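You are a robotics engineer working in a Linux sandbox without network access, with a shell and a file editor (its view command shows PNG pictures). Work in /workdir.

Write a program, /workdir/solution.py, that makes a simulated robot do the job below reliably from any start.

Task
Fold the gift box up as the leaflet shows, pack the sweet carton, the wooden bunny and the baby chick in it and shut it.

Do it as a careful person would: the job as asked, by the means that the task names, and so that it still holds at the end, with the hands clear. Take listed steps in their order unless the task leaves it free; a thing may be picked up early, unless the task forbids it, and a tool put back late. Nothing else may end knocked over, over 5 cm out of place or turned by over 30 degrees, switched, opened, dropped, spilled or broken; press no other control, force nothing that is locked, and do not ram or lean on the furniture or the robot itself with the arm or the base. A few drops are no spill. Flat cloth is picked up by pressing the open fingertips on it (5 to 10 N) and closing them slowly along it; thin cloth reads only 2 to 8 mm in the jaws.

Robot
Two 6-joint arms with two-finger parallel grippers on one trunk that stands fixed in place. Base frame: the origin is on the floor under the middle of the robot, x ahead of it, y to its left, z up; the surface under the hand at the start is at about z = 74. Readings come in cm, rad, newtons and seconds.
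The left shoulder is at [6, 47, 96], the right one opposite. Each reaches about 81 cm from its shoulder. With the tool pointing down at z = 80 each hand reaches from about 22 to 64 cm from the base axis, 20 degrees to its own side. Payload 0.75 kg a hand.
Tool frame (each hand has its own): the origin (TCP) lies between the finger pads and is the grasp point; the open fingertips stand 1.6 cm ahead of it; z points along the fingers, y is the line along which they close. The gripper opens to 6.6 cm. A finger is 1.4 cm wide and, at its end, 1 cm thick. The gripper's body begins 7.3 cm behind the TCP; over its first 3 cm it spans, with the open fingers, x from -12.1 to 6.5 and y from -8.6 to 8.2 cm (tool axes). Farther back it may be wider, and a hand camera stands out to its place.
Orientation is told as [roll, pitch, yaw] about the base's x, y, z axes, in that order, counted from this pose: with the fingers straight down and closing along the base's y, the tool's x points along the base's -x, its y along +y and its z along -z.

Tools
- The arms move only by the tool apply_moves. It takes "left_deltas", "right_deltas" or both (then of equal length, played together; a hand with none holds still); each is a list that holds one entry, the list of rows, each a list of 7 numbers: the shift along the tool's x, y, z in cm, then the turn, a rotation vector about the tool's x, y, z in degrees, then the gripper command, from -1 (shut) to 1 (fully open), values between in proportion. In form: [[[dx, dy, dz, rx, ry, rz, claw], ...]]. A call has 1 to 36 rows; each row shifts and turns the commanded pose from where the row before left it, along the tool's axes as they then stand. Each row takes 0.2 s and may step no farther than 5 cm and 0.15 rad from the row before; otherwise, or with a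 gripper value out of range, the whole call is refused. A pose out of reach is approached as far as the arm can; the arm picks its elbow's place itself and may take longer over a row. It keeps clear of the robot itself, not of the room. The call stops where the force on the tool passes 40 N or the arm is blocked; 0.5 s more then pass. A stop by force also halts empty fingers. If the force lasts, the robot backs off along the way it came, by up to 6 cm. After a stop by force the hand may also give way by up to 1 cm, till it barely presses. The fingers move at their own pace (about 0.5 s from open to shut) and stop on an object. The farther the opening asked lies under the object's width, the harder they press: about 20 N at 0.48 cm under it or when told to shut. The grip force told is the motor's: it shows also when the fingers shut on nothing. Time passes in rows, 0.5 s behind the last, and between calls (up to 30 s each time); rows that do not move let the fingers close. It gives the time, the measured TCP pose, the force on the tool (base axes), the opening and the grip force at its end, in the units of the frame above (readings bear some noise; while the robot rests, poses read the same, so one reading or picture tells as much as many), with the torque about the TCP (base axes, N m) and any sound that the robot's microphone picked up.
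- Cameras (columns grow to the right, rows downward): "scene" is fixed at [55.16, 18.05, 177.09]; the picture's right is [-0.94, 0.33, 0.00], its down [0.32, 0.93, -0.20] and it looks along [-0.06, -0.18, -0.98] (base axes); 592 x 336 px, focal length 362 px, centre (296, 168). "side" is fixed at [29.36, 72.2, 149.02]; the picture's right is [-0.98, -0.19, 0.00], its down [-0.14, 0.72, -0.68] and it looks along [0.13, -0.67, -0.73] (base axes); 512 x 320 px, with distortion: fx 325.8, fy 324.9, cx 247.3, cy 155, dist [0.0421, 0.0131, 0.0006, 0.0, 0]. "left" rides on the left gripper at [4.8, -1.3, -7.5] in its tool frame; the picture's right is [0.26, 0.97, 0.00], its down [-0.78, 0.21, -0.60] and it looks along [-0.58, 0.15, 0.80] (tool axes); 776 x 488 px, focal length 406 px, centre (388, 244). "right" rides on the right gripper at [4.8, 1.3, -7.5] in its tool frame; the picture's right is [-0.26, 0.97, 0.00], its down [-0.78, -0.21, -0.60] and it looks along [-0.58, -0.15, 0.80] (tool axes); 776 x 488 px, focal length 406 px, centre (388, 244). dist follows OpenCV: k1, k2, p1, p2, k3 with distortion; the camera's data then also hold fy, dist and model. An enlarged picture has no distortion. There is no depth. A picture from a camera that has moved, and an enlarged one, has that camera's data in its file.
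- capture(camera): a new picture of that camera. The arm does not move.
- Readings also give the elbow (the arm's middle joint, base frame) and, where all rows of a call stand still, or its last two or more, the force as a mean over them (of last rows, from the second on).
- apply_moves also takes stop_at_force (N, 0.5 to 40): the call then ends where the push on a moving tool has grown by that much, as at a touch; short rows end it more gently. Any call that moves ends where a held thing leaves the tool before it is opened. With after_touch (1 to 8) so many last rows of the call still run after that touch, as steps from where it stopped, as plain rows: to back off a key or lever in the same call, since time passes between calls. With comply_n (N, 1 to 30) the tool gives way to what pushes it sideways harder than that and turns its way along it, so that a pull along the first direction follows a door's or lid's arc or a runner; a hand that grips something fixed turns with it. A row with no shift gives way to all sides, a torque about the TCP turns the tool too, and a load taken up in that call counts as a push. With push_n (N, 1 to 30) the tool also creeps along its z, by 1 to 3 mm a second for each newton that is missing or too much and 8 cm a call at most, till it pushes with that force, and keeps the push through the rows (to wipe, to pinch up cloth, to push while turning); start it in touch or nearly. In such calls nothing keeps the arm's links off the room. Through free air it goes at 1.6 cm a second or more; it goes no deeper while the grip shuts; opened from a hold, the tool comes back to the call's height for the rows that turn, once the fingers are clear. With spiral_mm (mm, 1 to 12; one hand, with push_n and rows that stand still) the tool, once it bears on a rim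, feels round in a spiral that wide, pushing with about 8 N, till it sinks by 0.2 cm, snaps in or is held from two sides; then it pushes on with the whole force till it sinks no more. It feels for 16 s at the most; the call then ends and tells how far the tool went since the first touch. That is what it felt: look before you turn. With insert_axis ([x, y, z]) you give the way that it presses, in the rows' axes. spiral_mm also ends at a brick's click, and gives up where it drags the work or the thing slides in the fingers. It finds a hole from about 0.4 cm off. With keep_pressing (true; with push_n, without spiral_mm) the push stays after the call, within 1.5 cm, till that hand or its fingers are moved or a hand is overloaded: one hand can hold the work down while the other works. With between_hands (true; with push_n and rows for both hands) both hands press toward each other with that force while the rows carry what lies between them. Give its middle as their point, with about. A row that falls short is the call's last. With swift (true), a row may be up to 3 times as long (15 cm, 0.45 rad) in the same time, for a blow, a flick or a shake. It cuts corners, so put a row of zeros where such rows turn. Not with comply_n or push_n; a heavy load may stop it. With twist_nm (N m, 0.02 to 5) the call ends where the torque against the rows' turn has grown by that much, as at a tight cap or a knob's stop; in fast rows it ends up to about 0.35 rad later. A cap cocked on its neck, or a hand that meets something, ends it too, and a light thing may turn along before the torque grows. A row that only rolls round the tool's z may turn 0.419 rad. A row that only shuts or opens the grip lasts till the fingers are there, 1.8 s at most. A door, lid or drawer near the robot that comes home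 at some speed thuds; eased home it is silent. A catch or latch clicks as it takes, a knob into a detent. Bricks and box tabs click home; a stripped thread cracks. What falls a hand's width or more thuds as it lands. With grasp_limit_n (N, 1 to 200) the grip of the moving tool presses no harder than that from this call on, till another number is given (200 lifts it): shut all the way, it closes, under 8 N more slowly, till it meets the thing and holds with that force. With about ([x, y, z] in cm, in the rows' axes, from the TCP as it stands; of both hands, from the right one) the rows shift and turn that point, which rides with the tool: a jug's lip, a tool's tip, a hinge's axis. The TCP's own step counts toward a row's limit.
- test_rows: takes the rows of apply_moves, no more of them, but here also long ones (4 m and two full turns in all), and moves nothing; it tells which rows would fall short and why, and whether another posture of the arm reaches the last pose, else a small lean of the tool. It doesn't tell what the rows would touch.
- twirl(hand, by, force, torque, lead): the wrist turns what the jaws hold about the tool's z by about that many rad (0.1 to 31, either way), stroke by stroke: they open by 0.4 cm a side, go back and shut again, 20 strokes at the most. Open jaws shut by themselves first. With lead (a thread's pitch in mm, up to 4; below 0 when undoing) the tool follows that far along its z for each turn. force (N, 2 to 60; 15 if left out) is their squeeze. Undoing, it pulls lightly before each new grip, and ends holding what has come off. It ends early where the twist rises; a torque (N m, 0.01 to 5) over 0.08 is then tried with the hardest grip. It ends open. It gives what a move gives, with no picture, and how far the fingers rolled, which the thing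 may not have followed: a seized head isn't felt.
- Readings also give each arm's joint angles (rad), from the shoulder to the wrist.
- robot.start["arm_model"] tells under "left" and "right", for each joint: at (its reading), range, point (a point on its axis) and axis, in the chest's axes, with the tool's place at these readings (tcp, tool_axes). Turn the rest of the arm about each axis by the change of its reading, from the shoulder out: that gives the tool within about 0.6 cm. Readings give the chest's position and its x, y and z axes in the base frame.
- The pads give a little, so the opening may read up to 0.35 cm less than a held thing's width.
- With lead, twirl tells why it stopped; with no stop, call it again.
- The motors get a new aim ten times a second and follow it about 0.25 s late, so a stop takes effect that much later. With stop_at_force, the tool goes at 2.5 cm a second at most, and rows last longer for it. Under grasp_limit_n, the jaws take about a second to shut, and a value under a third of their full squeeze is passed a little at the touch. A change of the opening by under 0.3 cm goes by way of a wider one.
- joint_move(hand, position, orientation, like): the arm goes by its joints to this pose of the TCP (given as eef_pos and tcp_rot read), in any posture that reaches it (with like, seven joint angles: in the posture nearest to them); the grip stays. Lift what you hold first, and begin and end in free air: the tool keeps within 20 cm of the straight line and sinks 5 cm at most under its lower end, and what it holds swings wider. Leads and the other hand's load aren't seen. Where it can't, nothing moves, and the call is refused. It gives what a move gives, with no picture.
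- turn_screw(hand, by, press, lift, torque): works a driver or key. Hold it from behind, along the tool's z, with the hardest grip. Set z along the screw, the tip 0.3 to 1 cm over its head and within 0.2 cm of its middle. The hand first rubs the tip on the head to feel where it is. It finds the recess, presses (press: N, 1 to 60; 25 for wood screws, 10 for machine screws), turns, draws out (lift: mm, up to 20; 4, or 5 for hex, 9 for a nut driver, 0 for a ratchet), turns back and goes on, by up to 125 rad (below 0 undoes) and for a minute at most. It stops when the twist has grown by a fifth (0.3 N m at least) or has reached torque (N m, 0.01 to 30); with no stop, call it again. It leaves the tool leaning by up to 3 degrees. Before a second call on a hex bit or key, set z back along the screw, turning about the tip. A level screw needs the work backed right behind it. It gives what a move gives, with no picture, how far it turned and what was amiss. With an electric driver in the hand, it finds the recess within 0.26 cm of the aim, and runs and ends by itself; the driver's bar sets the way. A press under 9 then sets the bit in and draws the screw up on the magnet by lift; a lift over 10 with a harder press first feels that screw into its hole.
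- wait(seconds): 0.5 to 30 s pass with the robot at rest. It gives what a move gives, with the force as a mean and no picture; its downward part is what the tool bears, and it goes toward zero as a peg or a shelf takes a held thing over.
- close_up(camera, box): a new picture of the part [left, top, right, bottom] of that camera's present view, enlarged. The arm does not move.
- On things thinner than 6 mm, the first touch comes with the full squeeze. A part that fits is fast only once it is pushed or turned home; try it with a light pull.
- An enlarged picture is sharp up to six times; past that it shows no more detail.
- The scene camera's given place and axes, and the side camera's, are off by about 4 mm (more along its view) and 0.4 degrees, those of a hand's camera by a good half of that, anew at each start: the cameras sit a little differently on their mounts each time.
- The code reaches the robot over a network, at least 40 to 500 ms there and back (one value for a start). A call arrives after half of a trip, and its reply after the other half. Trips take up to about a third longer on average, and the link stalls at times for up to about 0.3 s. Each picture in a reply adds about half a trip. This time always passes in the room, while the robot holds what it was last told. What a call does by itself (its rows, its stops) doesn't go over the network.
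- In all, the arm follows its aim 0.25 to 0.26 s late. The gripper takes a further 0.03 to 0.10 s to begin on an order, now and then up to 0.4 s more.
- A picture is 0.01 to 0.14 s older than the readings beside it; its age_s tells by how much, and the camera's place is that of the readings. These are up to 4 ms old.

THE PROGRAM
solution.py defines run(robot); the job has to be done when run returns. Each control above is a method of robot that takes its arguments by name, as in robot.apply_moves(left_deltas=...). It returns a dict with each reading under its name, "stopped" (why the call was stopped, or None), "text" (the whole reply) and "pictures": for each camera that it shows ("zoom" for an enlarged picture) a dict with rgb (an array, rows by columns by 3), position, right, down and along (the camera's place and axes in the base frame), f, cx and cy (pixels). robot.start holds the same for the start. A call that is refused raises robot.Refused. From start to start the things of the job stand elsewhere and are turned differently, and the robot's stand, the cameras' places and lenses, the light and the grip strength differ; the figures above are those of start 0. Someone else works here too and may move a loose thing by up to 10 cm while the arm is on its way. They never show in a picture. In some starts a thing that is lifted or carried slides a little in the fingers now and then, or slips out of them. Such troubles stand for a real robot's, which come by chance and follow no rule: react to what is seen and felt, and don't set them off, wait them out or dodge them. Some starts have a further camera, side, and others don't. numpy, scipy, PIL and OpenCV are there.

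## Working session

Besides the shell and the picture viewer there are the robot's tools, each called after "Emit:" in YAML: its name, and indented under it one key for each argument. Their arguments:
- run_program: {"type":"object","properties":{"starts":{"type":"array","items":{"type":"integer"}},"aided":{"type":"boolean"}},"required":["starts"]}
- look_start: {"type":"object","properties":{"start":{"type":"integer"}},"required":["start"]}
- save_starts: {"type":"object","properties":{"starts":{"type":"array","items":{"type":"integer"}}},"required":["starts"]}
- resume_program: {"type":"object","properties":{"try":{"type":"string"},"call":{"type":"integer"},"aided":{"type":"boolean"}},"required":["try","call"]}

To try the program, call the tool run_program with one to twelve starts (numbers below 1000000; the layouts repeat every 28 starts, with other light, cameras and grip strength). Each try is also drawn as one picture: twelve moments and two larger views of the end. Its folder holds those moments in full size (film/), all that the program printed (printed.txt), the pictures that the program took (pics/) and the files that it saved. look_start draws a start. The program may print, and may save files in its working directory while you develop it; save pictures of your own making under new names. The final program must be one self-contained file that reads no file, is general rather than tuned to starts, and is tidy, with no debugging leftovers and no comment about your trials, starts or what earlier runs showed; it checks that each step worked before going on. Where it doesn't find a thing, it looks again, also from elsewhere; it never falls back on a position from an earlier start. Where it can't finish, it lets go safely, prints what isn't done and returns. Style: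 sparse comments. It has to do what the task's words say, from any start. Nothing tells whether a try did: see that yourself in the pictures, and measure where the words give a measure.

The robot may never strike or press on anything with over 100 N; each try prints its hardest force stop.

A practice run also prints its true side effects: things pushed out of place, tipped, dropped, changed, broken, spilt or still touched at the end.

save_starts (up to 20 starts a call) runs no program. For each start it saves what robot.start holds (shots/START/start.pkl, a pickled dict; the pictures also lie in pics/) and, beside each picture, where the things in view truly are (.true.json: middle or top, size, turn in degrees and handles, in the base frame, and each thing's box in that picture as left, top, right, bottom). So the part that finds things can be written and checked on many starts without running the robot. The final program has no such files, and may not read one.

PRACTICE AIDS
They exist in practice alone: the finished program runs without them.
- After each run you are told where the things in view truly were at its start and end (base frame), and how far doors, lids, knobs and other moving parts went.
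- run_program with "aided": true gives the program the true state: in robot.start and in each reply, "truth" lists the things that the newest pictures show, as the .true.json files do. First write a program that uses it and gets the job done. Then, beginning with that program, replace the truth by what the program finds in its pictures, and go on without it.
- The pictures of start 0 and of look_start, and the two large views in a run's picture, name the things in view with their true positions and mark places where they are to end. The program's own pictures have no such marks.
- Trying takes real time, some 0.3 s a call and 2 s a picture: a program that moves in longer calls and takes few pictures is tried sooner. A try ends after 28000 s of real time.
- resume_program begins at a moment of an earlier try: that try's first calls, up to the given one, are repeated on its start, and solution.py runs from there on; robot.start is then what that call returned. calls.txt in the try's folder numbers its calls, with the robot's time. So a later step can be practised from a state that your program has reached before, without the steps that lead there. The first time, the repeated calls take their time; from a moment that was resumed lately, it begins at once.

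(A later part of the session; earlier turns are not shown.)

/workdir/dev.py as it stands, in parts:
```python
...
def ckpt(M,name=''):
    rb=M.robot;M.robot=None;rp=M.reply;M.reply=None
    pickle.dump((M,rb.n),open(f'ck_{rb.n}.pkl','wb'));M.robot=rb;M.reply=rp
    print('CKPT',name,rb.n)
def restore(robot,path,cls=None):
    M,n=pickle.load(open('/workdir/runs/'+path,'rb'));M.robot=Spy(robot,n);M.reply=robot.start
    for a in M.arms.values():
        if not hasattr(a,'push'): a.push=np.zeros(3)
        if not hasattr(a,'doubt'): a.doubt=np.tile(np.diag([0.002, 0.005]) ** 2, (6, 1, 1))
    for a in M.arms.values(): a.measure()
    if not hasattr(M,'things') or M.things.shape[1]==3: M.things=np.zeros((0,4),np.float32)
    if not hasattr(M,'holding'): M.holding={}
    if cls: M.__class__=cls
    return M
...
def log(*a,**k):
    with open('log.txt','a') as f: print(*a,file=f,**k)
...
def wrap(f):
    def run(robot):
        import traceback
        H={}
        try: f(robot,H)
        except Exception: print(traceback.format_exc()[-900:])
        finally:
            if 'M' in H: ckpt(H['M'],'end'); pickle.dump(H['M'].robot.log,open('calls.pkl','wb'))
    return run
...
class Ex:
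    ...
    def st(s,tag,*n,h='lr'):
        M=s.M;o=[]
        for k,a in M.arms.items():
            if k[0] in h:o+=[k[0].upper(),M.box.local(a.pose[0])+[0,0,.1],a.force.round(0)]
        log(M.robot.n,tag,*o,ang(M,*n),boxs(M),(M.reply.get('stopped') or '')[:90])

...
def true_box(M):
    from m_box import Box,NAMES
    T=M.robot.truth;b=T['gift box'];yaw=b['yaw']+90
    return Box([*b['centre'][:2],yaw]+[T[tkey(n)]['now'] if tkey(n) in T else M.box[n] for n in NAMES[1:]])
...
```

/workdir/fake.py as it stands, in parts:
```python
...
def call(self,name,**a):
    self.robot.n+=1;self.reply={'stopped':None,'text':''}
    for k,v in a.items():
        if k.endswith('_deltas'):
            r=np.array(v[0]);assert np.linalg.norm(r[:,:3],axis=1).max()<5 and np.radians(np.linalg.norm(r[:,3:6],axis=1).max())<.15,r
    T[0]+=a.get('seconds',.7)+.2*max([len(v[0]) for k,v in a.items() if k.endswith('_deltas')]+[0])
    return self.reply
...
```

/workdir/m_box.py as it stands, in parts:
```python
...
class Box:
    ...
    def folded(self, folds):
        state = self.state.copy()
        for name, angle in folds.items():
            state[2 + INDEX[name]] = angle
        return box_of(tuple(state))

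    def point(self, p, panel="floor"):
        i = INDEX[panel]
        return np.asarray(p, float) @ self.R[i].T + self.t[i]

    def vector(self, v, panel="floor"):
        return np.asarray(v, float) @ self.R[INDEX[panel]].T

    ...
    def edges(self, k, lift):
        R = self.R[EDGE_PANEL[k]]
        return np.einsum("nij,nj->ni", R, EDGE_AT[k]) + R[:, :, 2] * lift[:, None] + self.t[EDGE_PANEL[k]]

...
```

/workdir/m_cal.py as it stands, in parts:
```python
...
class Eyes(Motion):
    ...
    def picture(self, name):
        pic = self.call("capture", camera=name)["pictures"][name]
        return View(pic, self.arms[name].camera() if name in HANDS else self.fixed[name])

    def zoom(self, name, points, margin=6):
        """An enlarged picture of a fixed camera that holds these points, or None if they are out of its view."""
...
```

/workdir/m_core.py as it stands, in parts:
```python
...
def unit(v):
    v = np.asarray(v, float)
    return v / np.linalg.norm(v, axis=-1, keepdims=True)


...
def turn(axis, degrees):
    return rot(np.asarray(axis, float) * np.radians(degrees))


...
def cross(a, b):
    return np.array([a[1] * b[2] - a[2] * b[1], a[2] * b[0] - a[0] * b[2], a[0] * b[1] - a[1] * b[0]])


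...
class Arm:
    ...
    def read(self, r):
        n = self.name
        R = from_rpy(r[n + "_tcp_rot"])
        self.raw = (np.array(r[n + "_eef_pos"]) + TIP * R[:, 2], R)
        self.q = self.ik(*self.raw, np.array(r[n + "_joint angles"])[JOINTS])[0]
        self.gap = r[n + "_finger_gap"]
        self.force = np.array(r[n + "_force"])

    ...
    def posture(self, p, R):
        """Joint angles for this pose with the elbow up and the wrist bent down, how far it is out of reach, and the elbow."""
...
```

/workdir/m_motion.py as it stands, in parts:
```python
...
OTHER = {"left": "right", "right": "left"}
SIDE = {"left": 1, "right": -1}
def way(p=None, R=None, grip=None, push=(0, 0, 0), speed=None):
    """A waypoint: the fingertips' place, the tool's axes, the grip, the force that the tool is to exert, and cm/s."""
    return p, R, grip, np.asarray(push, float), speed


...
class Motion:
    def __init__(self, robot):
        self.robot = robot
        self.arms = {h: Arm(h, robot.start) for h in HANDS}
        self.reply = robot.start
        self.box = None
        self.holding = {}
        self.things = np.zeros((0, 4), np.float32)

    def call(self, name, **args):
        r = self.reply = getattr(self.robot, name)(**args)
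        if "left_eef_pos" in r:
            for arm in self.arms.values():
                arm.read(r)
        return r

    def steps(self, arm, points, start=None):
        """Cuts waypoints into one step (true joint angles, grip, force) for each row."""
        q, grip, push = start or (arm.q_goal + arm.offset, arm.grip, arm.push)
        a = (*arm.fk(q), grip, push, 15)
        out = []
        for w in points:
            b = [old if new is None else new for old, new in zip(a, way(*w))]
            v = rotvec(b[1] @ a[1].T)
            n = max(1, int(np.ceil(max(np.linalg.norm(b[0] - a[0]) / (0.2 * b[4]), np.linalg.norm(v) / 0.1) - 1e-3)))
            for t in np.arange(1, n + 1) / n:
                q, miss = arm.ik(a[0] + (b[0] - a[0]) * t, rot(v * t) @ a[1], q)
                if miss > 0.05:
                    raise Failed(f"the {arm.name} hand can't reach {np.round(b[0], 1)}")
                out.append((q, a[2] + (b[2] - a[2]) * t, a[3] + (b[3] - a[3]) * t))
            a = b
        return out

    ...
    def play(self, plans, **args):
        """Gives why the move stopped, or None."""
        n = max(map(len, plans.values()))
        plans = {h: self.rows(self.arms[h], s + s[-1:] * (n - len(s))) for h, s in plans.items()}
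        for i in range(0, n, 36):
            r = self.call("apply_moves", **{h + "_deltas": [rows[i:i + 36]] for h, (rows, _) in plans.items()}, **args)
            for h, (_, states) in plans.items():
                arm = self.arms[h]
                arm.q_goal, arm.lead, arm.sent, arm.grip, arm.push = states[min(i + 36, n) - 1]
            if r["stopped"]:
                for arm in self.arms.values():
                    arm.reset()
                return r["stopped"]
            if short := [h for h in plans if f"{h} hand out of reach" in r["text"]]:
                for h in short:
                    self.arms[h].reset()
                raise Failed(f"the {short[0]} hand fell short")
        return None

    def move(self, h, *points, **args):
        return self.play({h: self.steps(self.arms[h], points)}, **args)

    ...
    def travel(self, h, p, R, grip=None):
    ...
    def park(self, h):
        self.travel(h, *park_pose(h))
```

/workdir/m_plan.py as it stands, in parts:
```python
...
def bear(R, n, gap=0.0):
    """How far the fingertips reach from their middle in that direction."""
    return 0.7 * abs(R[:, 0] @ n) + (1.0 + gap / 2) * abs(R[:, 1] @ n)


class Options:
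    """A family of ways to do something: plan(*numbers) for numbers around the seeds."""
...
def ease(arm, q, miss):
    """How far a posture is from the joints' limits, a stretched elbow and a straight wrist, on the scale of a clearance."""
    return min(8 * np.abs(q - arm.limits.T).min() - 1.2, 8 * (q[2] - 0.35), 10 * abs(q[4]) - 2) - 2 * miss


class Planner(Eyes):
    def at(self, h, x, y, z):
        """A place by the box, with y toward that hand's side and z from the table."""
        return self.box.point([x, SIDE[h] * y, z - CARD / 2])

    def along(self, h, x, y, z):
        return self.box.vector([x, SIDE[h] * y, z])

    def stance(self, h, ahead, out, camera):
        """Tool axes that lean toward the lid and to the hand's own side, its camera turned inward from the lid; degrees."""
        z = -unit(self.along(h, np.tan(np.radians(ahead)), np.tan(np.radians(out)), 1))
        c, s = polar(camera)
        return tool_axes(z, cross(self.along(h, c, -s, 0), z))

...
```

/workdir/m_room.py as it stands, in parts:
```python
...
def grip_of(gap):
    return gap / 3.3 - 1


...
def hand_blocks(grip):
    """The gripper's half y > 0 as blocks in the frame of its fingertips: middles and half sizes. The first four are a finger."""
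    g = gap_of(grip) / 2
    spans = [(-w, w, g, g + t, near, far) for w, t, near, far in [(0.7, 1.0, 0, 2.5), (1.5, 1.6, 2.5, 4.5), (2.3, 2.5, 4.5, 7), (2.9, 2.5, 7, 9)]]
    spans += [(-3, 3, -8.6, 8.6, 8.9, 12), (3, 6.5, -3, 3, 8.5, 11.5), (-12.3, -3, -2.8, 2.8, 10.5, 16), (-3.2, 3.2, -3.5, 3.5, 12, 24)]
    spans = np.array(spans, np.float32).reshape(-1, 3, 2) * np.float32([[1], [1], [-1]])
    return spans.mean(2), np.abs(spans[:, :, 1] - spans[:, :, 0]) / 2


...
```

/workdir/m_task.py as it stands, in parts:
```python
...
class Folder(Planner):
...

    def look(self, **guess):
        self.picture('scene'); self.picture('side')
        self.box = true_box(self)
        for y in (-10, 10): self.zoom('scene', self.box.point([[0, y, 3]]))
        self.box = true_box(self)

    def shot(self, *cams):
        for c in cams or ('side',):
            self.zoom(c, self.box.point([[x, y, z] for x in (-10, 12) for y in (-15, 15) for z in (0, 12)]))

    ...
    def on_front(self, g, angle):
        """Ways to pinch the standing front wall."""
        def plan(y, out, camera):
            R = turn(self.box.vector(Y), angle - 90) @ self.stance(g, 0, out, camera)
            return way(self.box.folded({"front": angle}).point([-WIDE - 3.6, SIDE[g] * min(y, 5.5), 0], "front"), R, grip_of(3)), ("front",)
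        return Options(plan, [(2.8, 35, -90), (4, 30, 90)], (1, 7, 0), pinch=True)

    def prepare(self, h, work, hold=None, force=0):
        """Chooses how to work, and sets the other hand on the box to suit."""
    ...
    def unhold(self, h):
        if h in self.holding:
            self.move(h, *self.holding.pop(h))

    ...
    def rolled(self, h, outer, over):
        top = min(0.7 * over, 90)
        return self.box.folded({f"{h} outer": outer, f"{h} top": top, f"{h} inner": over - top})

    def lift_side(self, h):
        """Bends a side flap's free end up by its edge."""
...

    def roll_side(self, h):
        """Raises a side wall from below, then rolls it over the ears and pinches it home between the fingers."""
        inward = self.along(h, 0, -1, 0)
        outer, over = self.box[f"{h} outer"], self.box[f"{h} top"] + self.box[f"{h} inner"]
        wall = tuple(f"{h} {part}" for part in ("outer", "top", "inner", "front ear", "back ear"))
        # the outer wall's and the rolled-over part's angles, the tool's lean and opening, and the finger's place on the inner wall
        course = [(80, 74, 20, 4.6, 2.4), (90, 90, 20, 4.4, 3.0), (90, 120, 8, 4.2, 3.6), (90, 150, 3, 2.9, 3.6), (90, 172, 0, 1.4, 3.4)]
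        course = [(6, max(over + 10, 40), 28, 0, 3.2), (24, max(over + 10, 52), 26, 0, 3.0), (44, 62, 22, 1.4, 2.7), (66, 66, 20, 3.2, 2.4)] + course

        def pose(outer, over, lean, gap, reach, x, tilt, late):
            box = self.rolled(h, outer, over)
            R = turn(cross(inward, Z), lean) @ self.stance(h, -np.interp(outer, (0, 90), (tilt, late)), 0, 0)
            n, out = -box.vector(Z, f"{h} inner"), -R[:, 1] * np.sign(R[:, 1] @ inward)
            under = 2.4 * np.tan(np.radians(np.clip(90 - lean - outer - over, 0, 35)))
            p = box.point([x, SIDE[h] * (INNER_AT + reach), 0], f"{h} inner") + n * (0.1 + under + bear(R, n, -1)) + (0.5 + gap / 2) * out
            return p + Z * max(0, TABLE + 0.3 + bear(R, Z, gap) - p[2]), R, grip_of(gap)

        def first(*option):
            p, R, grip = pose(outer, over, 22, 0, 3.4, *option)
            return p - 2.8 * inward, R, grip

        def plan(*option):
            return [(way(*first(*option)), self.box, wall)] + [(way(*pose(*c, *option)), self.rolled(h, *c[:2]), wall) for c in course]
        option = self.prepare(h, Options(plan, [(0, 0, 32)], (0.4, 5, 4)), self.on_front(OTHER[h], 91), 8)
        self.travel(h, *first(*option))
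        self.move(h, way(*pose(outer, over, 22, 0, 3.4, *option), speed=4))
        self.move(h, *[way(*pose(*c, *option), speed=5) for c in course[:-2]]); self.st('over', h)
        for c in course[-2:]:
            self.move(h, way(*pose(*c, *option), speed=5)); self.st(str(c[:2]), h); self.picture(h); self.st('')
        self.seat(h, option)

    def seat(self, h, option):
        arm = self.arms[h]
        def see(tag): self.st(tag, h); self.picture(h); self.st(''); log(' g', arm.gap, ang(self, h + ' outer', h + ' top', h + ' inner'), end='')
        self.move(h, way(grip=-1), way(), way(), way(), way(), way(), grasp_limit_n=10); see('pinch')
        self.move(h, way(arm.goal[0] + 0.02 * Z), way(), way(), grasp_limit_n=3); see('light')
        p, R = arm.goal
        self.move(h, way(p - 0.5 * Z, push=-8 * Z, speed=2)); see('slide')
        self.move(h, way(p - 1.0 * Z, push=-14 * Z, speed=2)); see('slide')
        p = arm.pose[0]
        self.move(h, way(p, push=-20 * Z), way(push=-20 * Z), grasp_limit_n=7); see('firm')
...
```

```bash
cd /workdir
python - <<'E'
s=open('m_motion.py').read()
s=s.replace("np.linalg.norm(v) / 0.1) - 1e-3)))","np.linalg.norm(v) / 0.1, np.linalg.norm(b[3] - a[3]) / 9) - 1e-3)))")
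s=s.replace("""                arm.read(r)
        return r""","""                arm.read(r)
        self.clicks += r["text"].count("click")
        return r""")
s=s.replace("""        self.holding = {}
""","""        self.holding = {}
        self.clicks = 0
""")
s=s.replace("""            if r["stopped"]:
""","""            self.robot.__dict__.setdefault('moves', []).append({h: (self.arms[h].q.copy(), states[:min(i + 36, n)], self.arms[h].force, r["stopped"]) for h, (_, states) in plans.items()})
            if r["stopped"]:
""")
open('m_motion.py','w').write(s)
s=open('dev.py').read()
s=s.replace("    if cls: M.__class__=cls","    if not hasattr(M,'clicks'): M.clicks=0\n    if cls: M.__class__=cls")
s=s.replace("pickle.dump(H['M'].robot.log,open('calls.pkl','wb'))","pickle.dump(H['M'].robot.log,open('calls.pkl','wb')); pickle.dump(H['M'].robot.__dict__.get('moves'),open('moves.pkl','wb'))")
s+='''
def keep(M,views,tag=''):
    """a record for offline vision work"""
    import copy,cv2
    T=M.robot.truth
    rec=dict(tag=tag,state=true_box(M).state,arms=copy.deepcopy(M.arms),truth=copy.deepcopy(T),
        views={k:dict(png=cv2.imencode('.png',v.rgb)[1],f=v.f,cx=v.centre[0],cy=v.centre[1],pose=(v.p,v.R)) for k,v in views.items() if v})
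    pickle.dump(rec,open(f'look_{M.robot.n:04d}.pkl','wb'))
'''
open('dev.py','w').write(s)

s=open('m_task.py').read()
a=s.index("    def look(self, **guess):"); b=s.index("    def shot(")
s=s[:a]+'''    def look(self, **guess):
        self.picture('scene')
        self.box = true_box(self)
        views = {c: self.zoom(c, self.box.edges(np.arange(len(EDGE_AT)), np.zeros(len(EDGE_AT)))) for c in self.fixed}
        for y in (-10, 10): self.zoom('scene', self.box.point([[0, y, 3]]))
        self.box = true_box(self)
        keep(self, views)

'''+s[b:]
i=s.index("    def roll_side(self, h):")
s=s[:i]+'''    def roll_side(self, h):
        """Raises a side wall from below, rolls it over the ears and draws its tabs into their slots between the fingers."""
        arm, inward = self.arms[h], self.along(h, 0, -1, 0)
        outer, over = self.box[f"{h} outer"], self.box[f"{h} top"] + self.box[f"{h} inner"]
        wall = tuple(f"{h} {part}" for part in ("outer", "top", "inner", "front ear", "back ear"))
        # the outer wall's and the rolled-over part's angles, the tool's lean and opening, and the finger's place on the inner wall
        course = [(80, 74, 20, 4.6, 2.4), (90, 90, 20, 4.4, 3.0), (90, 120, 8, 4.2, 3.6), (90, 150, 3, 2.9, 3.6), (90, 172, 0, 1.4, 3.2)]
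        if outer > 25:
            course = [(outer, over - 28, 25, 5.6, 2.8), (outer, over, 25, 4.8, 2.8), (90, over + 10, 14, 4.4, 3.2)] + [c for c in course if c[1] > over + 18]
        else:
            course = [(6, max(over + 14, 40), 28, 0, 3.2), (24, max(over + 14, 52), 26, 0, 3.0), (44, 62, 22, 1.4, 2.7), (66, 66, 20, 3.2, 2.4)] + course

        def pose(outer, over, lean, gap, reach, x, tilt, late, camera):
            box = self.rolled(h, outer, over)
            R = turn(cross(inward, Z), lean) @ self.stance(h, -np.interp(outer, (0, 90), (tilt, late)), 0, camera)
            n, out = -box.vector(Z, f"{h} inner"), -R[:, 1] * np.sign(R[:, 1] @ inward)
            under = 2.4 * np.tan(np.radians(np.clip(90 - lean - outer - over, 0, 35)))
            p = box.point([x, SIDE[h] * (INNER_AT + reach), 0], f"{h} inner") + n * (0.1 + under + bear(R, n, -1)) + (0.5 + gap / 2) * out
            return p + Z * max(0, TABLE + 0.3 + bear(R, Z, gap) - p[2]), R, grip_of(gap)

        def entry(*option):
            if outer > 25:
                return [way(*pose(*course[0], *option))]
            _, R, grip = pose(0, 0, 28, 0, 0, *option)
            edge = self.box.point([option[0], SIDE[h] * 21.4, 0], f"{h} inner")
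            p = edge + R[:, 2] * (edge[2] - TABLE - 0.3) / -R[2, 2] - R[:, 1] * np.sign(R[:, 1] @ inward)
            return [way(p - 1.8 * inward, R, grip), way(p + 0.3 * inward, speed=4)]

        def plan(*option):
            return [(entry(*option)[0], self.box, wall)] + [(way(*pose(*c, *option)), self.rolled(h, *c[:2]), wall) for c in course]
        option = self.prepare(h, Options(plan, [(0, 0, 14, 180)], (0.4, 5, 4, 0)), self.on_front(OTHER[h], 91), 8)
        self.travel(h, *entry(*option)[0][:3])
        self.move(h, *entry(*option)); self.st('entry', h)
        for c in course[-2:] if self.move(h, *[way(*pose(*c, *option), speed=5) for c in course[:-2]]) is None else ():
            self.st('', h); self.move(h, way(*pose(*c, *option), speed=5)); self.st(str(c[:2]), h); self.picture(h)
        def see(tag): self.st(tag, h); self.picture(h); self.st(''); log(' g', arm.gap, end='')
        p, R, _ = pose(90, 180, 0, 0.7, 3.0, *option)
        self.move(h, way(p, R, -1), *[way()] * 5, grasp_limit_n=10); see('pinch')
        self.move(h, way(), way(p - 0.9 * Z, push=-9 * Z, speed=2), way(push=-9 * Z), grasp_limit_n=3); see('slide')
        self.move(h, way(grip=grip_of(2.5), push=-5 * Z), way(), way(p - 4.5 * R[:, 2], speed=8), grasp_limit_n=200); see('off')

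    def click_side(self, h):
        """Presses a rolled wall down till its tabs click."""
        def pose(x, *stance):
            R = self.stance(h, *stance)
            return self.at(h, x, 8.85, HIGH + 0.3) + Z * bear(R, Z), R
        option = self.prepare(h, Options(lambda *o: [(way(*pose(*o), -1), self.box, (f"{h} outer", f"{h} top", f"{h} inner"))], [(0, -14, 4, 180)], (0.3, 6, 2, 8)))
        p, R = pose(*option)
        self.travel(h, p + 1.5 * Z, R, -1)
        self.move(h, way(p, speed=3), way(push=-6 * Z), way(push=-14 * Z), *[way(push=-23 * Z)] * 3); self.st('press', h)
        self.move(h, way(), way(p + 3 * Z, speed=8)); self.st('off', h)
'''
open('m_task.py','w').write(s)
E
cat > solution.py <<'E'
import sys; sys.path.insert(0,'/workdir')
from m_task import *
@wrap
def run(robot,H):
    M=H['M']=restore(robot,'049_start5/ck_212.pkl',Folder)
    M.look();M.st('start')
    for h in HANDS[::-1]:
        for i in range(3):
            if M.box[h+' top']+M.box[h+' inner']>15: break
            M.lift_side(h);M.look();M.st('look')
        for i in range(2):
            M.roll_side(h);M.look();M.st('look')
            if M.box[h+' top']+M.box[h+' inner']>170: break
        else: return
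        M.click_side(h)
        M.unhold(OTHER[h]);M.park('left');M.park('right');M.look();M.st('end');ckpt(M)
E
cat fake.py
```

```text
"""offline dry run of solution.py: ideal robot, checks reach / row limits"""
import sys,pickle,os,importlib.util,numpy as np
sys.path.insert(0,'/workdir');os.makedirs('/tmp/fk',exist_ok=True);os.chdir('/tmp/fk');open('log.txt','w')
import m_task,dev,m_motion,m_plan
from m_task import *
def call(self,name,**a):
    self.robot.n+=1;self.reply={'stopped':None,'text':''}
    for k,v in a.items():
        if k.endswith('_deltas'):
            r=np.array(v[0]);assert np.linalg.norm(r[:,:3],axis=1).max()<5 and np.radians(np.linalg.norm(r[:,3:6],axis=1).max())<.15,r
    T[0]+=a.get('seconds',.7)+.2*max([len(v[0]) for k,v in a.items() if k.endswith('_deltas')]+[0])
    return self.reply
import why
T=[0];op=Motion.play
def play(self,plans,**a):
    op(self,plans,**a)
    for h,s in plans.items():
        arm=self.arms[h];arm.q=arm.q_goal.copy();o=self.arms[OTHER[h]]
        oc=arm_cloud(o,*o.goal,o.grip)
        c=min(clearance(arm,*arm.fk(q),round(g,1),oc,arm.chain(q)[2][2]) for q,g,_ in s);Q=np.array([q for q,_,_ in s])
        print(self.robot.n,h[0],len(s),'clr %.1f'%c,'q4 %.2f..%.2f'%(Q[:,4].min(),Q[:,4].max()),'dq %.2f'%np.abs(np.diff(Q,axis=0)).max(initial=0),arm.q.round(1),self.box.local(arm.goal[0]).round(1))
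Motion.call=call;Motion.play=play
def look(self,**g): self.box=self.box.folded({k.replace('_',' '):v for k,v in g.items()})
m_task.true_box=lambda M:M.box
Folder.look=look;m_task.log=m_plan.log=print
for n in('shot','picture','st','zoom'): setattr(Folder,n,lambda *a,**k:None)
class R: start={};Refused=Exception
spec=importlib.util.spec_from_file_location('s','/workdir/solution.py');m=importlib.util.module_from_spec(spec);spec.loader.exec_module(m);m.run(R());print('time',T)
```

Emit:
resume_program:
  try: "049_start5"
  call: 212
  aided: true

```text
start 5: the program ran to its end; ended at 485 s after 5 calls; force stops 0; side effects: gift box front is still touched; picture: runs/053_start5/film.png
truly, at the start (base frame, cm): gift box middle [34.9, 8.1, 74.1], turned -87.0 degrees; sweet carton middle [54.2, -16.2, 75.5], turned -12.0 degrees; gift box inside top [35.3, 8.1, 74.2], turned -87.0 degrees; wooden bunny middle [52.9, -24.3, 75.3], turned -102.0 degrees; baby chick middle [50.8, -32.0, 76.1], turned -12.0 degrees; gift box right inner wall middle [35.8, -10.4, 74.1], turned to 0.0 degrees (shut 90.0, open 0.0); gift box right wall top middle [35.6, -7.2, 74.1], turned to 0.0 degrees (shut 90.0, open 0.0); gift box right outer wall middle [35.5, -4.0, 74.1], turned to -0.0 degrees (shut 90.0, open 0.0); gift tray middle [52.5, -24.0, 74.5], turned -12.0 degrees; gift box right back ear middle [43.6, -2.7, 74.1], turned to 0.0 degrees (shut 90.0, open 0.0); gift box right front ear middle [27.2, -3.5, 74.1], turned to -0.0 degrees (shut 90.0, open 0.0); gift box front wall middle [26.6, 7.7, 74.1], turned to 0.0 degrees (shut 90.0, open 0.0); gift box right lid wing middle [52.1, -1.6, 74.1], turned to 0.0 degrees (shut 90.0, open 0.0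); gift box left front ear middle [26.2, 18.9, 74.1], turned to -0.0 degrees (shut 90.0, open 0.0); gift box left outer wall middle [34.3, 20.2, 74.1], turned to -0.0 degrees (shut 90.0, open 0.0); gift box back wall middle [43.2, 8.5, 74.1], turned to -0.0 degrees (shut 90.0, open 0.0)
truly, at the end (base frame, cm): gift box middle [41.6, 8.9, 74.1], turned -96.0 degrees; sweet carton middle [54.2, -16.2, 75.5], turned -12.0 degrees; gift box inside top [42.0, 8.9, 74.2], turned -96.0 degrees; wooden bunny middle [52.9, -24.3, 75.3], turned -102.0 degrees; baby chick middle [50.8, -32.0, 76.1], turned -12.0 degrees; gift box front wall middle [36.3, 9.5, 77.1], turned to 91.4 degrees (shut 90.0, open 0.0); gift box left front ear middle [39.6, 18.2, 76.9], turned to 85.8 degrees (shut 90.0, open 0.0); gift box right inner wall middle [39.5, -9.3, 75.1], turned to 13.4 degrees (shut 90.0, open 0.0); gift box left back ear middle [45.8, 17.7, 77.1], turned to 81.6 degrees (shut 90.0, open 0.0); gift box right wall top middle [39.9, -6.3, 74.1], turned to 4.9 degrees (shut 90.0, open 0.0); gift box left outer wall middle [42.9, 21.0, 74.1], turned to 0.1 degrees (shut 90.0, open 0.0); gift box back wall middle [47.1, 8.3, 77.1], turned to 85.0 degrees (shut 90.0, open 0.0); gift box right front ear middle [37.7, 0.6, 76.9], turned to 92.7 degrees (shut 90.0, open 0.0); gift box lid middle [47.4, 8.3, 85.3], turned to 4.7 degrees (shut 90.0, open 0.0); gift box right outer wall middle [40.2, -3.1, 74.1], turned to 0.0 degrees (shut 90.0, open 0.0); gift box left wall top middle [43.3, 24.2, 74.1], turned to 0.0 degrees (shut 90.0, open 0.0)
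truly, parts that move: gift box right inner wall turns from 90 (shut) to 0 (open) degrees: 0 at the start, 0 to 13.4 on the way, 13.4 at the end; gift box right wall top turns from 90 (shut) to 0 (open) degrees: 0 at the start, 0 to 4.9 on the way, 4.9 at the end; gift box right outer wall turns from 90 (shut) to 0 (open) degrees: -0 at the start, -0 to -0 on the way, 0 at the end; gift box right back ear turns from 90 (shut) to 0 (open) degrees: 0 at the start, 0 to 0 on the way, 0 at the end; gift box right front ear turns from 90 (shut) to 0 (open) degrees: -0 at the start, -0 to 92.7 on the way, 92.7 at the end; gift box front wall turns from 90 (shut) to 0 (open) degrees: 0 at the start, 0 to 91.4 on the way, 91.4 at the end; gift box right lid wing turns from 90 (shut) to 0 (open) degrees: 0 at the start, 0 to 0 on the way, 0 at the end; gift box left front ear turns from 90 (shut) to 0 (open) degrees: -0 at the start, -0 to 85.8 on the way, 85.8 at the end
Traceback (most recent call last):
  File "/workdir/dev.py", line 45, in run
    try: f(robot,H)
         ~^^^^^^^^^
  File "solution.py", line 12, in run
    M.roll_side(h);M.look();M.st('look')
    ~~~~~~~~~~~^^^
  File "/workdir/m_task.py", line 285, in roll_side
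    option = self.prepare(h, Options(plan, [(0, 0, 14, 180)], (0.4, 5, 4, 0)), self.on_front(OTHER[h], 91), 8)
  File "/workdir/m_task.py", line 62, in prepare
    raise Failed(f"the {h} hand finds no room to work")
m_core.Failed: the right hand finds no room to work

CKPT end 217
```

```bash
cd /workdir && ./lg
```

```text
/workdir/runs/053_start5

217 start Fr91 Ba85 Li5 LFE86 LBE82 RFE93 RT5 RI13 box(41.6 8.9 74.1 -6 t0)     chose right [ -1.    8.4  15.4 180. ] room -2.0 score -11.2
13:48:24
```

```bash
cd /workdir && cat why.py; python fake.py 2>&1 | tail -30
```

```text
"""patch Planner.choose so that it prints what limits the room"""
import m_task,os
from m_task import *
oc=Planner.choose
def who(self,arm,p,R,grip,box,touched):
    e=arm.posture(p,R)[2];c=box_cloud(box,touched)
    cs={n:clearance(arm,p,R,grip,c[SPOT_PANEL==i],e) for i,n in enumerate(NAMES)}
    cs['env']=clearance(arm,p,R,grip,self.things,e)-.001
    w=min(cs,key=cs.get);return '%.1f%s'%(cs[w],w.replace('left ','l').replace('right ','r').replace(' ','')) if cs[w]<1.1 else ''
def es(arm,q,miss,*_):
    if miss>.02: return ' X%.1f'%miss
    lim=np.minimum(q-arm.limits[:,0],arm.limits[:,1]-q)
    return (' L%d'%lim.argmin() if lim.min()<.27 else '')+(' q2=%.2f'%q[2] if q[2]<.5 else '')+(' S%.2f'%q[4] if abs(q[4])<.27 else '')
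def explain(self,h,stages,held):
    arm=self.arms[h];other=self.arms[OTHER[h]];o=[];rest=(*other.goal,other.grip);head=''
    if held:
        rest,borne=held[0][:3],held[1];head='H'+es(other,*other.posture(*rest[:2]))
    for pt,box,touched in stages:
        if not pt: o.append('h:'+(who(self,other,*rest,box,borne) if held else ''));continue
        p,R,grip=pt[:3]
        q,miss,e=arm.posture(p,R)
        c=clearance(arm,p,R,grip,arm_cloud(other,*rest),e);w=who(self,arm,p,R,grip,box,touched)
        hw=who(self,other,*rest,box,borne) if held else ''
        o.append(w+es(arm,q,miss)+(' %.1farm'%c if c<1.1 and c<clearance(arm,p,R,grip,self.things,e) else '')+(' H:'+hw if hw else ''))
    print('      ',head,'|'.join(o))
def choose(self,h,work,hold=None,**k):
    a,b,r=oc(self,h,work,hold,tries=int(os.environ.get('TRIES',250)))
    if r<1: explain(self,h,work.plan(*a),hold and hold.plan(*b))
    return a,b,r
Planner.choose=choose
   chose right [ -1.    8.4  15.4 180. ] room -2.0 score -11.2
        1.1env L5 S0.24| L5 S0.26||||||||1.1front
Traceback (most recent call last):
  File "/workdir/dev.py", line 45, in run
    try: f(robot,H)
         ~^^^^^^^^^
  File "/workdir/solution.py", line 12, in run
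    M.roll_side(h);M.look();M.st('look')
    ~~~~~~~~~~~^^^
  File "/workdir/m_task.py", line 285, in roll_side
    option = self.prepare(h, Options(plan, [(0, 0, 14, 180)], (0.4, 5, 4, 0)), self.on_front(OTHER[h], 91), 8)
  File "/workdir/m_task.py", line 62, in prepare
    raise Failed(f"the {h} hand finds no room to work")
m_core.Failed: the right hand finds no room to work

CKPT end 212
time [0]
```

```bash
cd /workdir && python - <<'E'
s=open('m_task.py').read()
s=s.replace("[(0, 0, 14, 180)], (0.4, 5, 4, 0))","[(0.8, 0, 31, 0)], (0.3, 5, 2, 0))")
s=s.replace("self.rolled(h, *c[:2]), wall) for c in course]","self.rolled(h, *c[:2]).folded({\"lid\": -5}), wall) for c in course]")
s=s.replace("(90, 150, 3, 2.9, 3.6), (90, 172, 0, 1.4, 3.2)]","(90, 150, 3, 2.9, 3.5), (90, 172, 0, 1.4, 2.8)]").replace("pose(90, 180, 0, 0.7, 3.0, *option)","pose(90, 180, 0, 0.7, 2.5, *option)")
s=s.replace("[(0, -14, 4, 180)], (0.3, 6, 2, 8)","[(0, -14, 4, 180), (0, -33, 4, 0)], (0.3, 6, 2, 8)")
open('m_task.py','w').write(s)
s=open('m_room.py').read()
s=s.replace("(2.3, 2.5, 4.5, 7), (2.9, 2.5, 7, 9)","(2.6, 2.5, 4.5, 7), (3.0, 2.5, 7, 9)")
open('m_room.py','w').write(s)
s=open('solution.py').read()
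s=s.replace("M.lift_side(h);M.look()","M.lift_side(h);M.look(**{h+'_inner':20})").replace("M.roll_side(h);M.look()","M.roll_side(h);M.look(**{h+'_inner':90,h+'_top':90,h+'_outer':90})")
open('solution.py','w').write(s)
E
python fake.py 2>&1 | grep -v clr
```

```text
   chose right [ 0.8  0.  31.   0. ] room 1.2 score -0.0
 g 0.04   chose right [  0. -33.   4.   0.] room 1.7 score 0.0
CKPT  227
   chose left [ -0.1   0.    2.2  34.6 -90. ] room 1.2 score -0.0
   chose left [-0.4 -3.  22.   0. ] room 0.1 score -2.5
        |||||| S0.21|1.1tuck|0.8tuck|0.9tuck
 g 0.14   chose left [  0. -33.   4.   0.] room 1.7 score 0.0
CKPT  252
CKPT end 252
time [92.70000000000003]
```

Emit:
resume_program:
  try: "049_start5"
  call: 212
  aided: true

```text
start 5: the program ran to its end; ended at 515 s after 41 calls; force stops 1, the hardest at 43 N; side effects: gift box front is still touched; gift box right inner is still touched; picture: runs/054_start5/film.png
truly, at the start (base frame, cm): gift box middle [34.9, 8.1, 74.1], turned -87.0 degrees; sweet carton middle [54.2, -16.2, 75.5], turned -12.0 degrees; gift box inside top [35.3, 8.1, 74.2], turned -87.0 degrees; wooden bunny middle [52.9, -24.3, 75.3], turned -102.0 degrees; baby chick middle [50.8, -32.0, 76.1], turned -12.0 degrees; gift box right inner wall middle [35.8, -10.4, 74.1], turned to 0.0 degrees (shut 90.0, open 0.0); gift box right wall top middle [35.6, -7.2, 74.1], turned to 0.0 degrees (shut 90.0, open 0.0); gift box right outer wall middle [35.5, -4.0, 74.1], turned to -0.0 degrees (shut 90.0, open 0.0); gift tray middle [52.5, -24.0, 74.5], turned -12.0 degrees; gift box right back ear middle [43.6, -2.7, 74.1], turned to 0.0 degrees (shut 90.0, open 0.0); gift box right front ear middle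 [27.2, -3.5, 74.1], turned to -0.0 degrees (shut 90.0, open 0.0); gift box front wall middle [26.6, 7.7, 74.1], turned to 0.0 degrees (shut 90.0, open 0.0); gift box right lid wing middle [52.1, -1.6, 74.1], turned to 0.0 degrees (shut 90.0, open 0.0); gift box left front ear middle [26.2, 18.9, 74.1], turned to -0.0 degrees (shut 90.0, open 0.0); gift box left outer wall middle [34.3, 20.2, 74.1], turned to -0.0 degrees (shut 90.0, open 0.0); gift box back wall middle [43.2, 8.5, 74.1], turned to -0.0 degrees (shut 90.0, open 0.0)
truly, at the end (base frame, cm): gift box middle [41.4, 8.7, 74.1], turned -98.0 degrees; sweet carton middle [54.2, -16.2, 75.5], turned -12.0 degrees; gift box inside top [41.8, 8.6, 74.2], turned -98.0 degrees; wooden bunny middle [52.9, -24.3, 75.3], turned -102.0 degrees; baby chick middle [50.8, -32.0, 76.1], turned -12.0 degrees; gift box right wall top middle [40.1, -0.9, 80.3], turned to 40.3 degrees (shut 90.0, open 0.0); gift box right inner wall middle [40.5, 1.9, 79.2], turned to 82.2 degrees (shut 90.0, open 0.0); gift box front wall middle [36.1, 9.4, 77.1], turned to 90.7 degrees (shut 90.0, open 0.0); gift box right front ear middle [37.3, 0.3, 76.9], turned to 89.4 degrees (shut 90.0, open 0.0); gift box right outer wall middle [40.2, -0.7, 77.1], turned to 83.1 degrees (shut 90.0, open 0.0); gift box left front ear middle [39.7, 18.0, 76.9], turned to 85.8 degrees (shut 90.0, open 0.0); gift box right lid wing middle [46.1, -2.5, 85.5], turned to 0.1 degrees (shut 90.0, open 0.0); gift box left back ear middle [45.9, 17.4, 77.2], turned to 81.6 degrees (shut 90.0, open 0.0); gift box left outer wall middle [43.0, 20.7, 74.1], turned to 0.1 degrees (shut 90.0, open 0.0); gift box back wall middle [47.0, 8.0, 77.1], turned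 to 84.1 degrees (shut 90.0, open 0.0); gift box lid middle [47.5, 7.9, 85.3], turned to 4.3 degrees (shut 90.0, open 0.0)
truly, parts that move: gift box right inner wall turns from 90 (shut) to 0 (open) degrees: 0 at the start, 0 to 121.6 on the way, 82.2 at the end; gift box right wall top turns from 90 (shut) to 0 (open) degrees: 0 at the start, 0 to 65.5 on the way, 40.3 at the end; gift box right outer wall turns from 90 (shut) to 0 (open) degrees: -0 at the start, -0 to 90.4 on the way, 83.1 at the end; gift box right back ear turns from 90 (shut) to 0 (open) degrees: 0 at the start, 0 to 98 on the way, 88.4 at the end; gift box right front ear turns from 90 (shut) to 0 (open) degrees: -0 at the start, -0 to 92.7 on the way, 89.4 at the end; gift box front wall turns from 90 (shut) to 0 (open) degrees: 0 at the start, 0 to 91.4 on the way, 90.7 at the end; gift box right lid wing turns from 90 (shut) to 0 (open) degrees: 0 at the start, 0 to 0.1 on the way, 0.1 at the end; gift box left front ear turns from 90 (shut) to 0 (open) degrees: -0 at the start, -0 to 85.8 on the way, 85.8 at the end
CKPT end 253
```

```bash
cd /workdir && ./lg
```

```text
/workdir/runs/054_start5

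217 start Fr91 Ba85 Li5 LFE86 LBE82 RFE93 RT5 RI13 box(41.6 8.9 74.1 -6 t0)     chose right [ 0.8  0.  31.   0. ] room 1.2 score -0.0

219 entry 1.1 -23.0 0.78 e 0.0 0.0 0.0 f 1 1 -0  stopped in row 3 (right hand): the force on the tool passed its limit at 43 N (the reading RBE98 RO88 RT34 RI93 box(41.9 9.3 74.1 -6 t0)  
221 (90, 150) 0.5 -8.4 2.34 e -0.4 -0.2 -1.0 f -3 -2 1 RFE89 RBE89 RT63 RI97    
223 (90, 172) 0.4 -9.0 2.24 e -0.5 -0.2 -1.2 f -3 -4 -0 RI110 box(41.7 9.0 74.1 -7 t0)  
225 pinch 0.3 -9.1 2.30 e -0.5 -0.3 -1.3 f 1 0 -0 RO90 RI116     g 0.63
227 slide 0.4 -9.1 1.55 e -0.4 -0.2 -1.1 f 1 0 12 RT65     g 0.61
229 off -1.8 -9.0 5.85 e -0.3 -0.2 -1.6 f 3 5 -1 RO86 RT44 RI86 box(41.4 8.7 74.1 -7 t0)     g 2.55
235 look      chose right [ 0.8  0.  31.   0. ] room 1.2 score 0.0

237 entry 0.5 -9.2 4.57 e -0.3 0.0 -0.6 f 1 4 -1 RO80 RT33  RO88 RT50 RI102  
239 (90, 150) 0.6 -8.6 2.57 e -0.3 -0.5 -0.7 f -2 -5 1 RT54 RI106    
241 (90, 172) 0.5 -9.2 2.59 e -0.4 -0.4 -0.8 f -2 -4 1 RO90 RT57 RI119  
243 pinch 0.4 -9.1 2.61 e -0.4 -0.3 -1.0 f 3 4 0 RI122     g 0.59
245 slide 0.4 -9.1 1.87 e -0.4 -0.2 -0.8 f 2 1 11 RT60 RI120     g 0.65
247 off -1.7 -9.2 6.26 e -0.2 -0.4 -1.2 f 3 6 -2 RO83 RT40 RI83     g 2.51
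253 look   
13:52:26
```

```bash
cd /workdir && cp solution.py sol_side.py && cat > solution.py <<'E'
import sys; sys.path.insert(0,'/workdir')
from m_task import *
def run(robot):
    M=Folder(Spy(robot));rng=np.random.default_rng(1);D=[]
    M.arms['left'].learn=M.arms['right'].learn=lambda t:None
    for h in HANDS: M.park(h)
    for h in HANDS:
        arm=M.arms[h];s=SIDE[h]
        for k in range(14):
            while True:
                p=np.array([rng.uniform(30,48),s*rng.uniform(-8,28),rng.uniform(85,92)])
                R=turn(Y,-rng.uniform(-10,30))@turn(X,-s*rng.uniform(0,40))@turn(Z,-s*rng.uniform(-60,120))@DOWN
                if ease(arm,*arm.posture(p,R)[:2])>1.2: break
            try: M.travel(h,p,R,-1)
            except Failed: continue
            D.append((h,M.robot.moves[-1][h],'travel'))
            for i in range(4):
                d=unit(rng.normal(size=3))*rng.choice([.3,.7,1.5,3]);d[2]*=1
                try: M.move(h,way(p+d,turn(unit(rng.normal(size=3)),rng.choice([0,0,4]))@R,speed=rng.choice([3,8])))
                except Failed: break
                D.append((h,M.robot.moves[-1][h],'small'))
            M.call('wait',seconds=1.5);D.append((h,(arm.q.copy(),[],arm.force,None),'wait'))
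        M.park(h)
    for a in M.arms.values(): del a.learn
    pickle.dump((M.arms,M.robot.moves,D),open('fric.pkl','wb'))
E
grep -n "^from\|^import" m_task.py
```

```text
1:from m_plan import *
```

Emit:
run_program:
  starts: [5,3,17]

```text
start 5: the program ran to its end; ended at 290 s after 174 calls; force stops 0; side effects: none; picture: runs/055_start5/film.png
truly, at the start (base frame, cm): gift box middle [34.9, 8.1, 74.1], turned -87.0 degrees; sweet carton middle [54.2, -16.2, 75.5], turned -12.0 degrees; gift box inside top [35.3, 8.1, 74.2], turned -87.0 degrees; wooden bunny middle [52.9, -24.3, 75.3], turned -102.0 degrees; baby chick middle [50.8, -32.0, 76.1], turned -12.0 degrees; gift box right inner wall middle [35.8, -10.4, 74.1], turned to 0.0 degrees (shut 90.0, open 0.0); gift box right wall top middle [35.6, -7.2, 74.1], turned to 0.0 degrees (shut 90.0, open 0.0); gift box right outer wall middle [35.5, -4.0, 74.1], turned to -0.0 degrees (shut 90.0, open 0.0); gift tray middle [52.5, -24.0, 74.5], turned -12.0 degrees; gift box right back ear middle [43.6, -2.7, 74.1], turned to 0.0 degrees (shut 90.0, open 0.0); gift box right front ear middle [27.2, -3.5, 74.1], turned to -0.0 degrees (shut 90.0, open 0.0); gift box front wall middle [26.6, 7.7, 74.1], turned to 0.0 degrees (shut 90.0, open 0.0); gift box right lid wing middle [52.1, -1.6, 74.1], turned to 0.0 degrees (shut 90.0, open 0.0); gift box left front ear middle [26.2, 18.9, 74.1], turned to -0.0 degrees (shut 90.0, open 0.0); gift box left outer wall middle [34.3, 20.2, 74.1], turned to -0.0 degrees (shut 90.0, open 0.0); gift box back wall middle [43.2, 8.5, 74.1], turned to -0.0 degrees (shut 90.0, open 0.0)
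truly, at the end (base frame, cm): gift box middle [34.9, 8.1, 74.1], turned -87.0 degrees; sweet carton middle [54.2, -16.2, 75.5], turned -12.0 degrees; gift box inside top [35.3, 8.1, 74.2], turned -87.0 degrees; wooden bunny middle [52.9, -24.3, 75.3], turned -102.0 degrees; baby chick middle [50.8, -32.0, 76.1], turned -12.0 degrees; blue t-shirt middle [36.0, -68.8, 76.3]; gift box left inner wall middle [34.0, 26.6, 74.1], turned to 0.0 degrees (shut 90.0, open 0.0); gift box left wall top middle [34.2, 23.4, 74.1], turned to 0.0 degrees (shut 90.0, open 0.0); gift box left outer wall middle [34.3, 20.2, 74.1], turned to -0.0 degrees (shut 90.0, open 0.0); gift box left front ear middle [26.2, 18.9, 74.1], turned to -0.0 degrees (shut 90.0, open 0.0); checked napkin middle [56.5, -65.1, 75.5]; gift box left back ear middle [42.5, 19.7, 74.1], turned to 0.0 degrees (shut 90.0, open 0.0); gift tray middle [52.5, -24.0, 74.5], turned -12.0 degrees; gift box left lid wing middle [51.1, 19.4, 74.1], turned to 0.0 degrees (shut 90.0, open 0.0)
truly, parts that move: gift box right inner wall turns from 90 (shut) to 0 (open) degrees: 0 at the start, 0 to 0 on the way, 0 at the end; gift box right wall top turns from 90 (shut) to 0 (open) degrees: 0 at the start, 0 to 0 on the way, 0 at the end; gift box right outer wall turns from 90 (shut) to 0 (open) degrees: -0 at the start, -0 to -0 on the way, -0 at the end; gift box right back ear turns from 90 (shut) to 0 (open) degrees: 0 at the start, 0 to 0 on the way, 0 at the end; gift box right front ear turns from 90 (shut) to 0 (open) degrees: -0 at the start, -0 to -0 on the way, -0 at the end; gift box front wall turns from 90 (shut) to 0 (open) degrees: 0 at the start, 0 to 0 on the way, 0 at the end; gift box right lid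 wing turns from 90 (shut) to 0 (open) degrees: 0 at the start, 0 to 0 on the way, 0 at the end; gift box left front ear turns from 90 (shut) to 0 (open) degrees: -0 at the start, -0 to -0 on the way, -0 at the end

start 3: the program ran to its end; ended at 300 s after 174 calls; force stops 0; side effects: none; picture: runs/055_start3/film.png
truly, at the start (base frame, cm): gift box middle [32.3, 2.9, 74.1], turned -105.0 degrees; sweet carton middle [41.2, -26.6, 75.5], turned 18.0 degrees; gift box inside top [32.7, 2.8, 74.2], turned -105.0 degrees; wooden bunny middle [44.2, -34.3, 75.3], turned -72.0 degrees; baby chick middle [46.3, -42.0, 76.1], turned 18.0 degrees; gift box right outer wall middle [29.2, -8.8, 74.1], turned to -0.0 degrees (shut 90.0, open 0.0); gift box front wall middle [24.3, 5.0, 74.1], turned to 0.0 degrees (shut 90.0, open 0.0); gift box right wall top middle [28.4, -12.0, 74.1], turned to 0.0 degrees (shut 90.0, open 0.0); gift box back wall middle [40.4, 0.7, 74.1], turned to -0.0 degrees (shut 90.0, open 0.0); gift box right back ear middle [37.3, -10.1, 74.1], turned to 0.0 degrees (shut 90.0, open 0.0); gift box right inner wall middle [27.5, -15.0, 74.1], turned to 0.0 degrees (shut 90.0, open 0.0); gift box left front ear middle [27.3, 15.8, 74.1], turned to -0.0 degrees (shut 90.0, open 0.0); gift box left outer wall middle [35.4, 14.5, 74.1], turned to -0.0 degrees (shut 90.0, open 0.0); gift box left back ear middle [43.1, 11.5, 74.1], turned to 0.0 degrees (shut 90.0, open 0.0); gift box lid middle [48.3, -1.4, 74.1], turned to -0.0 degrees (shut 90.0, open 0.0); gift box right lid wing middle [45.7, -11.6, 74.1], turned to 0.0 degrees (shut 90.0, open 0.0)
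truly, at the end (base frame, cm): gift box middle [32.3, 2.9, 74.1], turned -105.0 degrees; sweet carton middle [41.2, -26.6, 75.5], turned 18.0 degrees; gift box inside top [32.7, 2.8, 74.2], turned -105.0 degrees; wooden bunny middle [44.2, -34.3, 75.3], turned -72.0 degrees; baby chick middle [46.3, -42.0, 76.1], turned 18.0 degrees; blue t-shirt middle [31.0, -68.8, 76.3]; gift tray middle [43.7, -34.2, 74.5], turned 18.0 degrees; checked napkin middle [51.5, -65.1, 75.5]; gift box left inner wall middle [37.1, 20.7, 74.1], turned to 0.0 degrees (shut 90.0, open 0.0); gift box left wall top middle [36.3, 17.7, 74.1], turned to 0.0 degrees (shut 90.0, open 0.0); gift box left front ear middle [27.3, 15.8, 74.1], turned to -0.0 degrees (shut 90.0, open 0.0); gift box right inner wall middle [27.5, -15.0, 74.1], turned to 0.0 degrees (shut 90.0, open 0.0); gift box left outer wall middle [35.4, 14.5, 74.1], turned to -0.0 degrees (shut 90.0, open 0.0)
truly, parts that move: gift box right outer wall turns from 90 (shut) to 0 (open) degrees: -0 at the start, -0 to -0 on the way, -0 at the end; gift box front wall turns from 90 (shut) to 0 (open) degrees: 0 at the start, 0 to 0 on the way, 0 at the end; gift box right wall top turns from 90 (shut) to 0 (open) degrees: 0 at the start, 0 to 0 on the way, 0 at the end; gift box back wall turns from 90 (shut) to 0 (open) degrees: -0 at the start, -0 to -0 on the way, -0 at the end; gift box right back ear turns from 90 (shut) to 0 (open) degrees: 0 at the start, 0 to 0 on the way, 0 at the end; gift box right inner wall turns from 90 (shut) to 0 (open) degrees: 0 at the start, 0 to 0 on the way, 0 at the end; gift box left front ear turns from 90 (shut) to 0 (open) degrees: -0 at the start, -0 to -0 on the way, -0 at the end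; gift box left outer wall turns from 90 (shut) to 0 (open) degrees: -0 at the start, -0 to -0 on the way, -0 at the end

start 17: the program ran to its end; ended at 302 s after 174 calls; force stops 0; side effects: none; picture: runs/055_start17/film.png
truly, at the start (base frame, cm): gift box middle [32.6, 5.6, 74.1], turned -70.0 degrees; sweet carton middle [47.6, -31.8, 75.5], turned -92.0 degrees; gift box inside top [32.9, 5.8, 74.2], turned -70.0 degrees; wooden bunny middle [39.4, -31.9, 75.3], turned 178.0 degrees; baby chick middle [31.4, -31.1, 76.1], turned -92.0 degrees; gift box right outer wall middle [36.7, -5.7, 74.1], turned to -0.0 degrees (shut 90.0, open 0.0); gift box right back ear middle [44.1, -2.1, 74.1], turned to 0.0 degrees (shut 90.0, open 0.0); gift box right wall top middle [37.8, -8.8, 74.1], turned to 0.0 degrees (shut 90.0, open 0.0); gift box back wall middle [40.4, 8.5, 74.1], turned to -0.0 degrees (shut 90.0, open 0.0); gift box right front ear middle [28.7, -7.7, 74.1], turned to -0.0 degrees (shut 90.0, open 0.0); gift box front wall middle [24.7, 2.8, 74.1], turned to 0.0 degrees (shut 90.0, open 0.0); gift box right inner wall middle [38.9, -11.7, 74.1], turned to 0.0 degrees (shut 90.0, open 0.0); gift box right lid wing middle [51.8, 1.5, 74.1], turned to 0.0 degrees (shut 90.0, open 0.0); gift box lid middle [48.2, 11.3, 74.1], turned to -0.0 degrees (shut 90.0, open 0.0); gift box left outer wall middle [28.4, 17.0, 74.1], turned to -0.0 degrees (shut 90.0, open 0.0); gift box left back ear middle [36.4, 19.0, 74.1], turned to 0.0 degrees (shut 90.0, open 0.0)
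truly, at the end (base frame, cm): gift box middle [32.6, 5.6, 74.1], turned -70.0 degrees; sweet carton middle [47.6, -31.8, 75.5], turned -92.0 degrees; gift box inside top [32.9, 5.8, 74.2], turned -70.0 degrees; wooden bunny middle [39.4, -31.9, 75.3], turned 178.0 degrees; baby chick middle [31.4, -31.1, 76.1], turned -92.0 degrees; blue t-shirt middle [31.0, -63.8, 76.3]; gift tray middle [39.6, -31.5, 74.5], turned -92.0 degrees; checked napkin middle [51.5, -60.1, 75.5]; gift box left inner wall middle [26.2, 23.0, 74.1], turned to 0.0 degrees (shut 90.0, open 0.0); gift box left wall top middle [27.3, 20.1, 74.1], turned to 0.0 degrees (shut 90.0, open 0.0); gift box left back ear middle [36.4, 19.0, 74.1], turned to 0.0 degrees (shut 90.0, open 0.0); gift box left lid wing middle [44.7, 21.2, 74.1], turned to 0.0 degrees (shut 90.0, open 0.0); gift box left outer wall middle [28.4, 17.0, 74.1], turned to -0.0 degrees (shut 90.0, open 0.0)
truly, parts that move: gift box right outer wall turns from 90 (shut) to 0 (open) degrees: -0 at the start, -0 to -0 on the way, -0 at the end; gift box right back ear turns from 90 (shut) to 0 (open) degrees: 0 at the start, 0 to 0 on the way, 0 at the end; gift box right wall top turns from 90 (shut) to 0 (open) degrees: 0 at the start, 0 to 0 on the way, 0 at the end; gift box back wall turns from 90 (shut) to 0 (open) degrees: -0 at the start, -0 to -0 on the way, -0 at the end; gift box right front ear turns from 90 (shut) to 0 (open) degrees: -0 at the start, -0 to -0 on the way, -0 at the end; gift box front wall turns from 90 (shut) to 0 (open) degrees: 0 at the start, 0 to 0 on the way, 0 at the end; gift box right inner wall turns from 90 (shut) to 0 (open) degrees: 0 at the start, 0 to 0 on the way, 0 at the end;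 gift box right lid wing turns from 90 (shut) to 0 (open) degrees: 0 at the start, 0 to 0 on the way, 0 at the end
```

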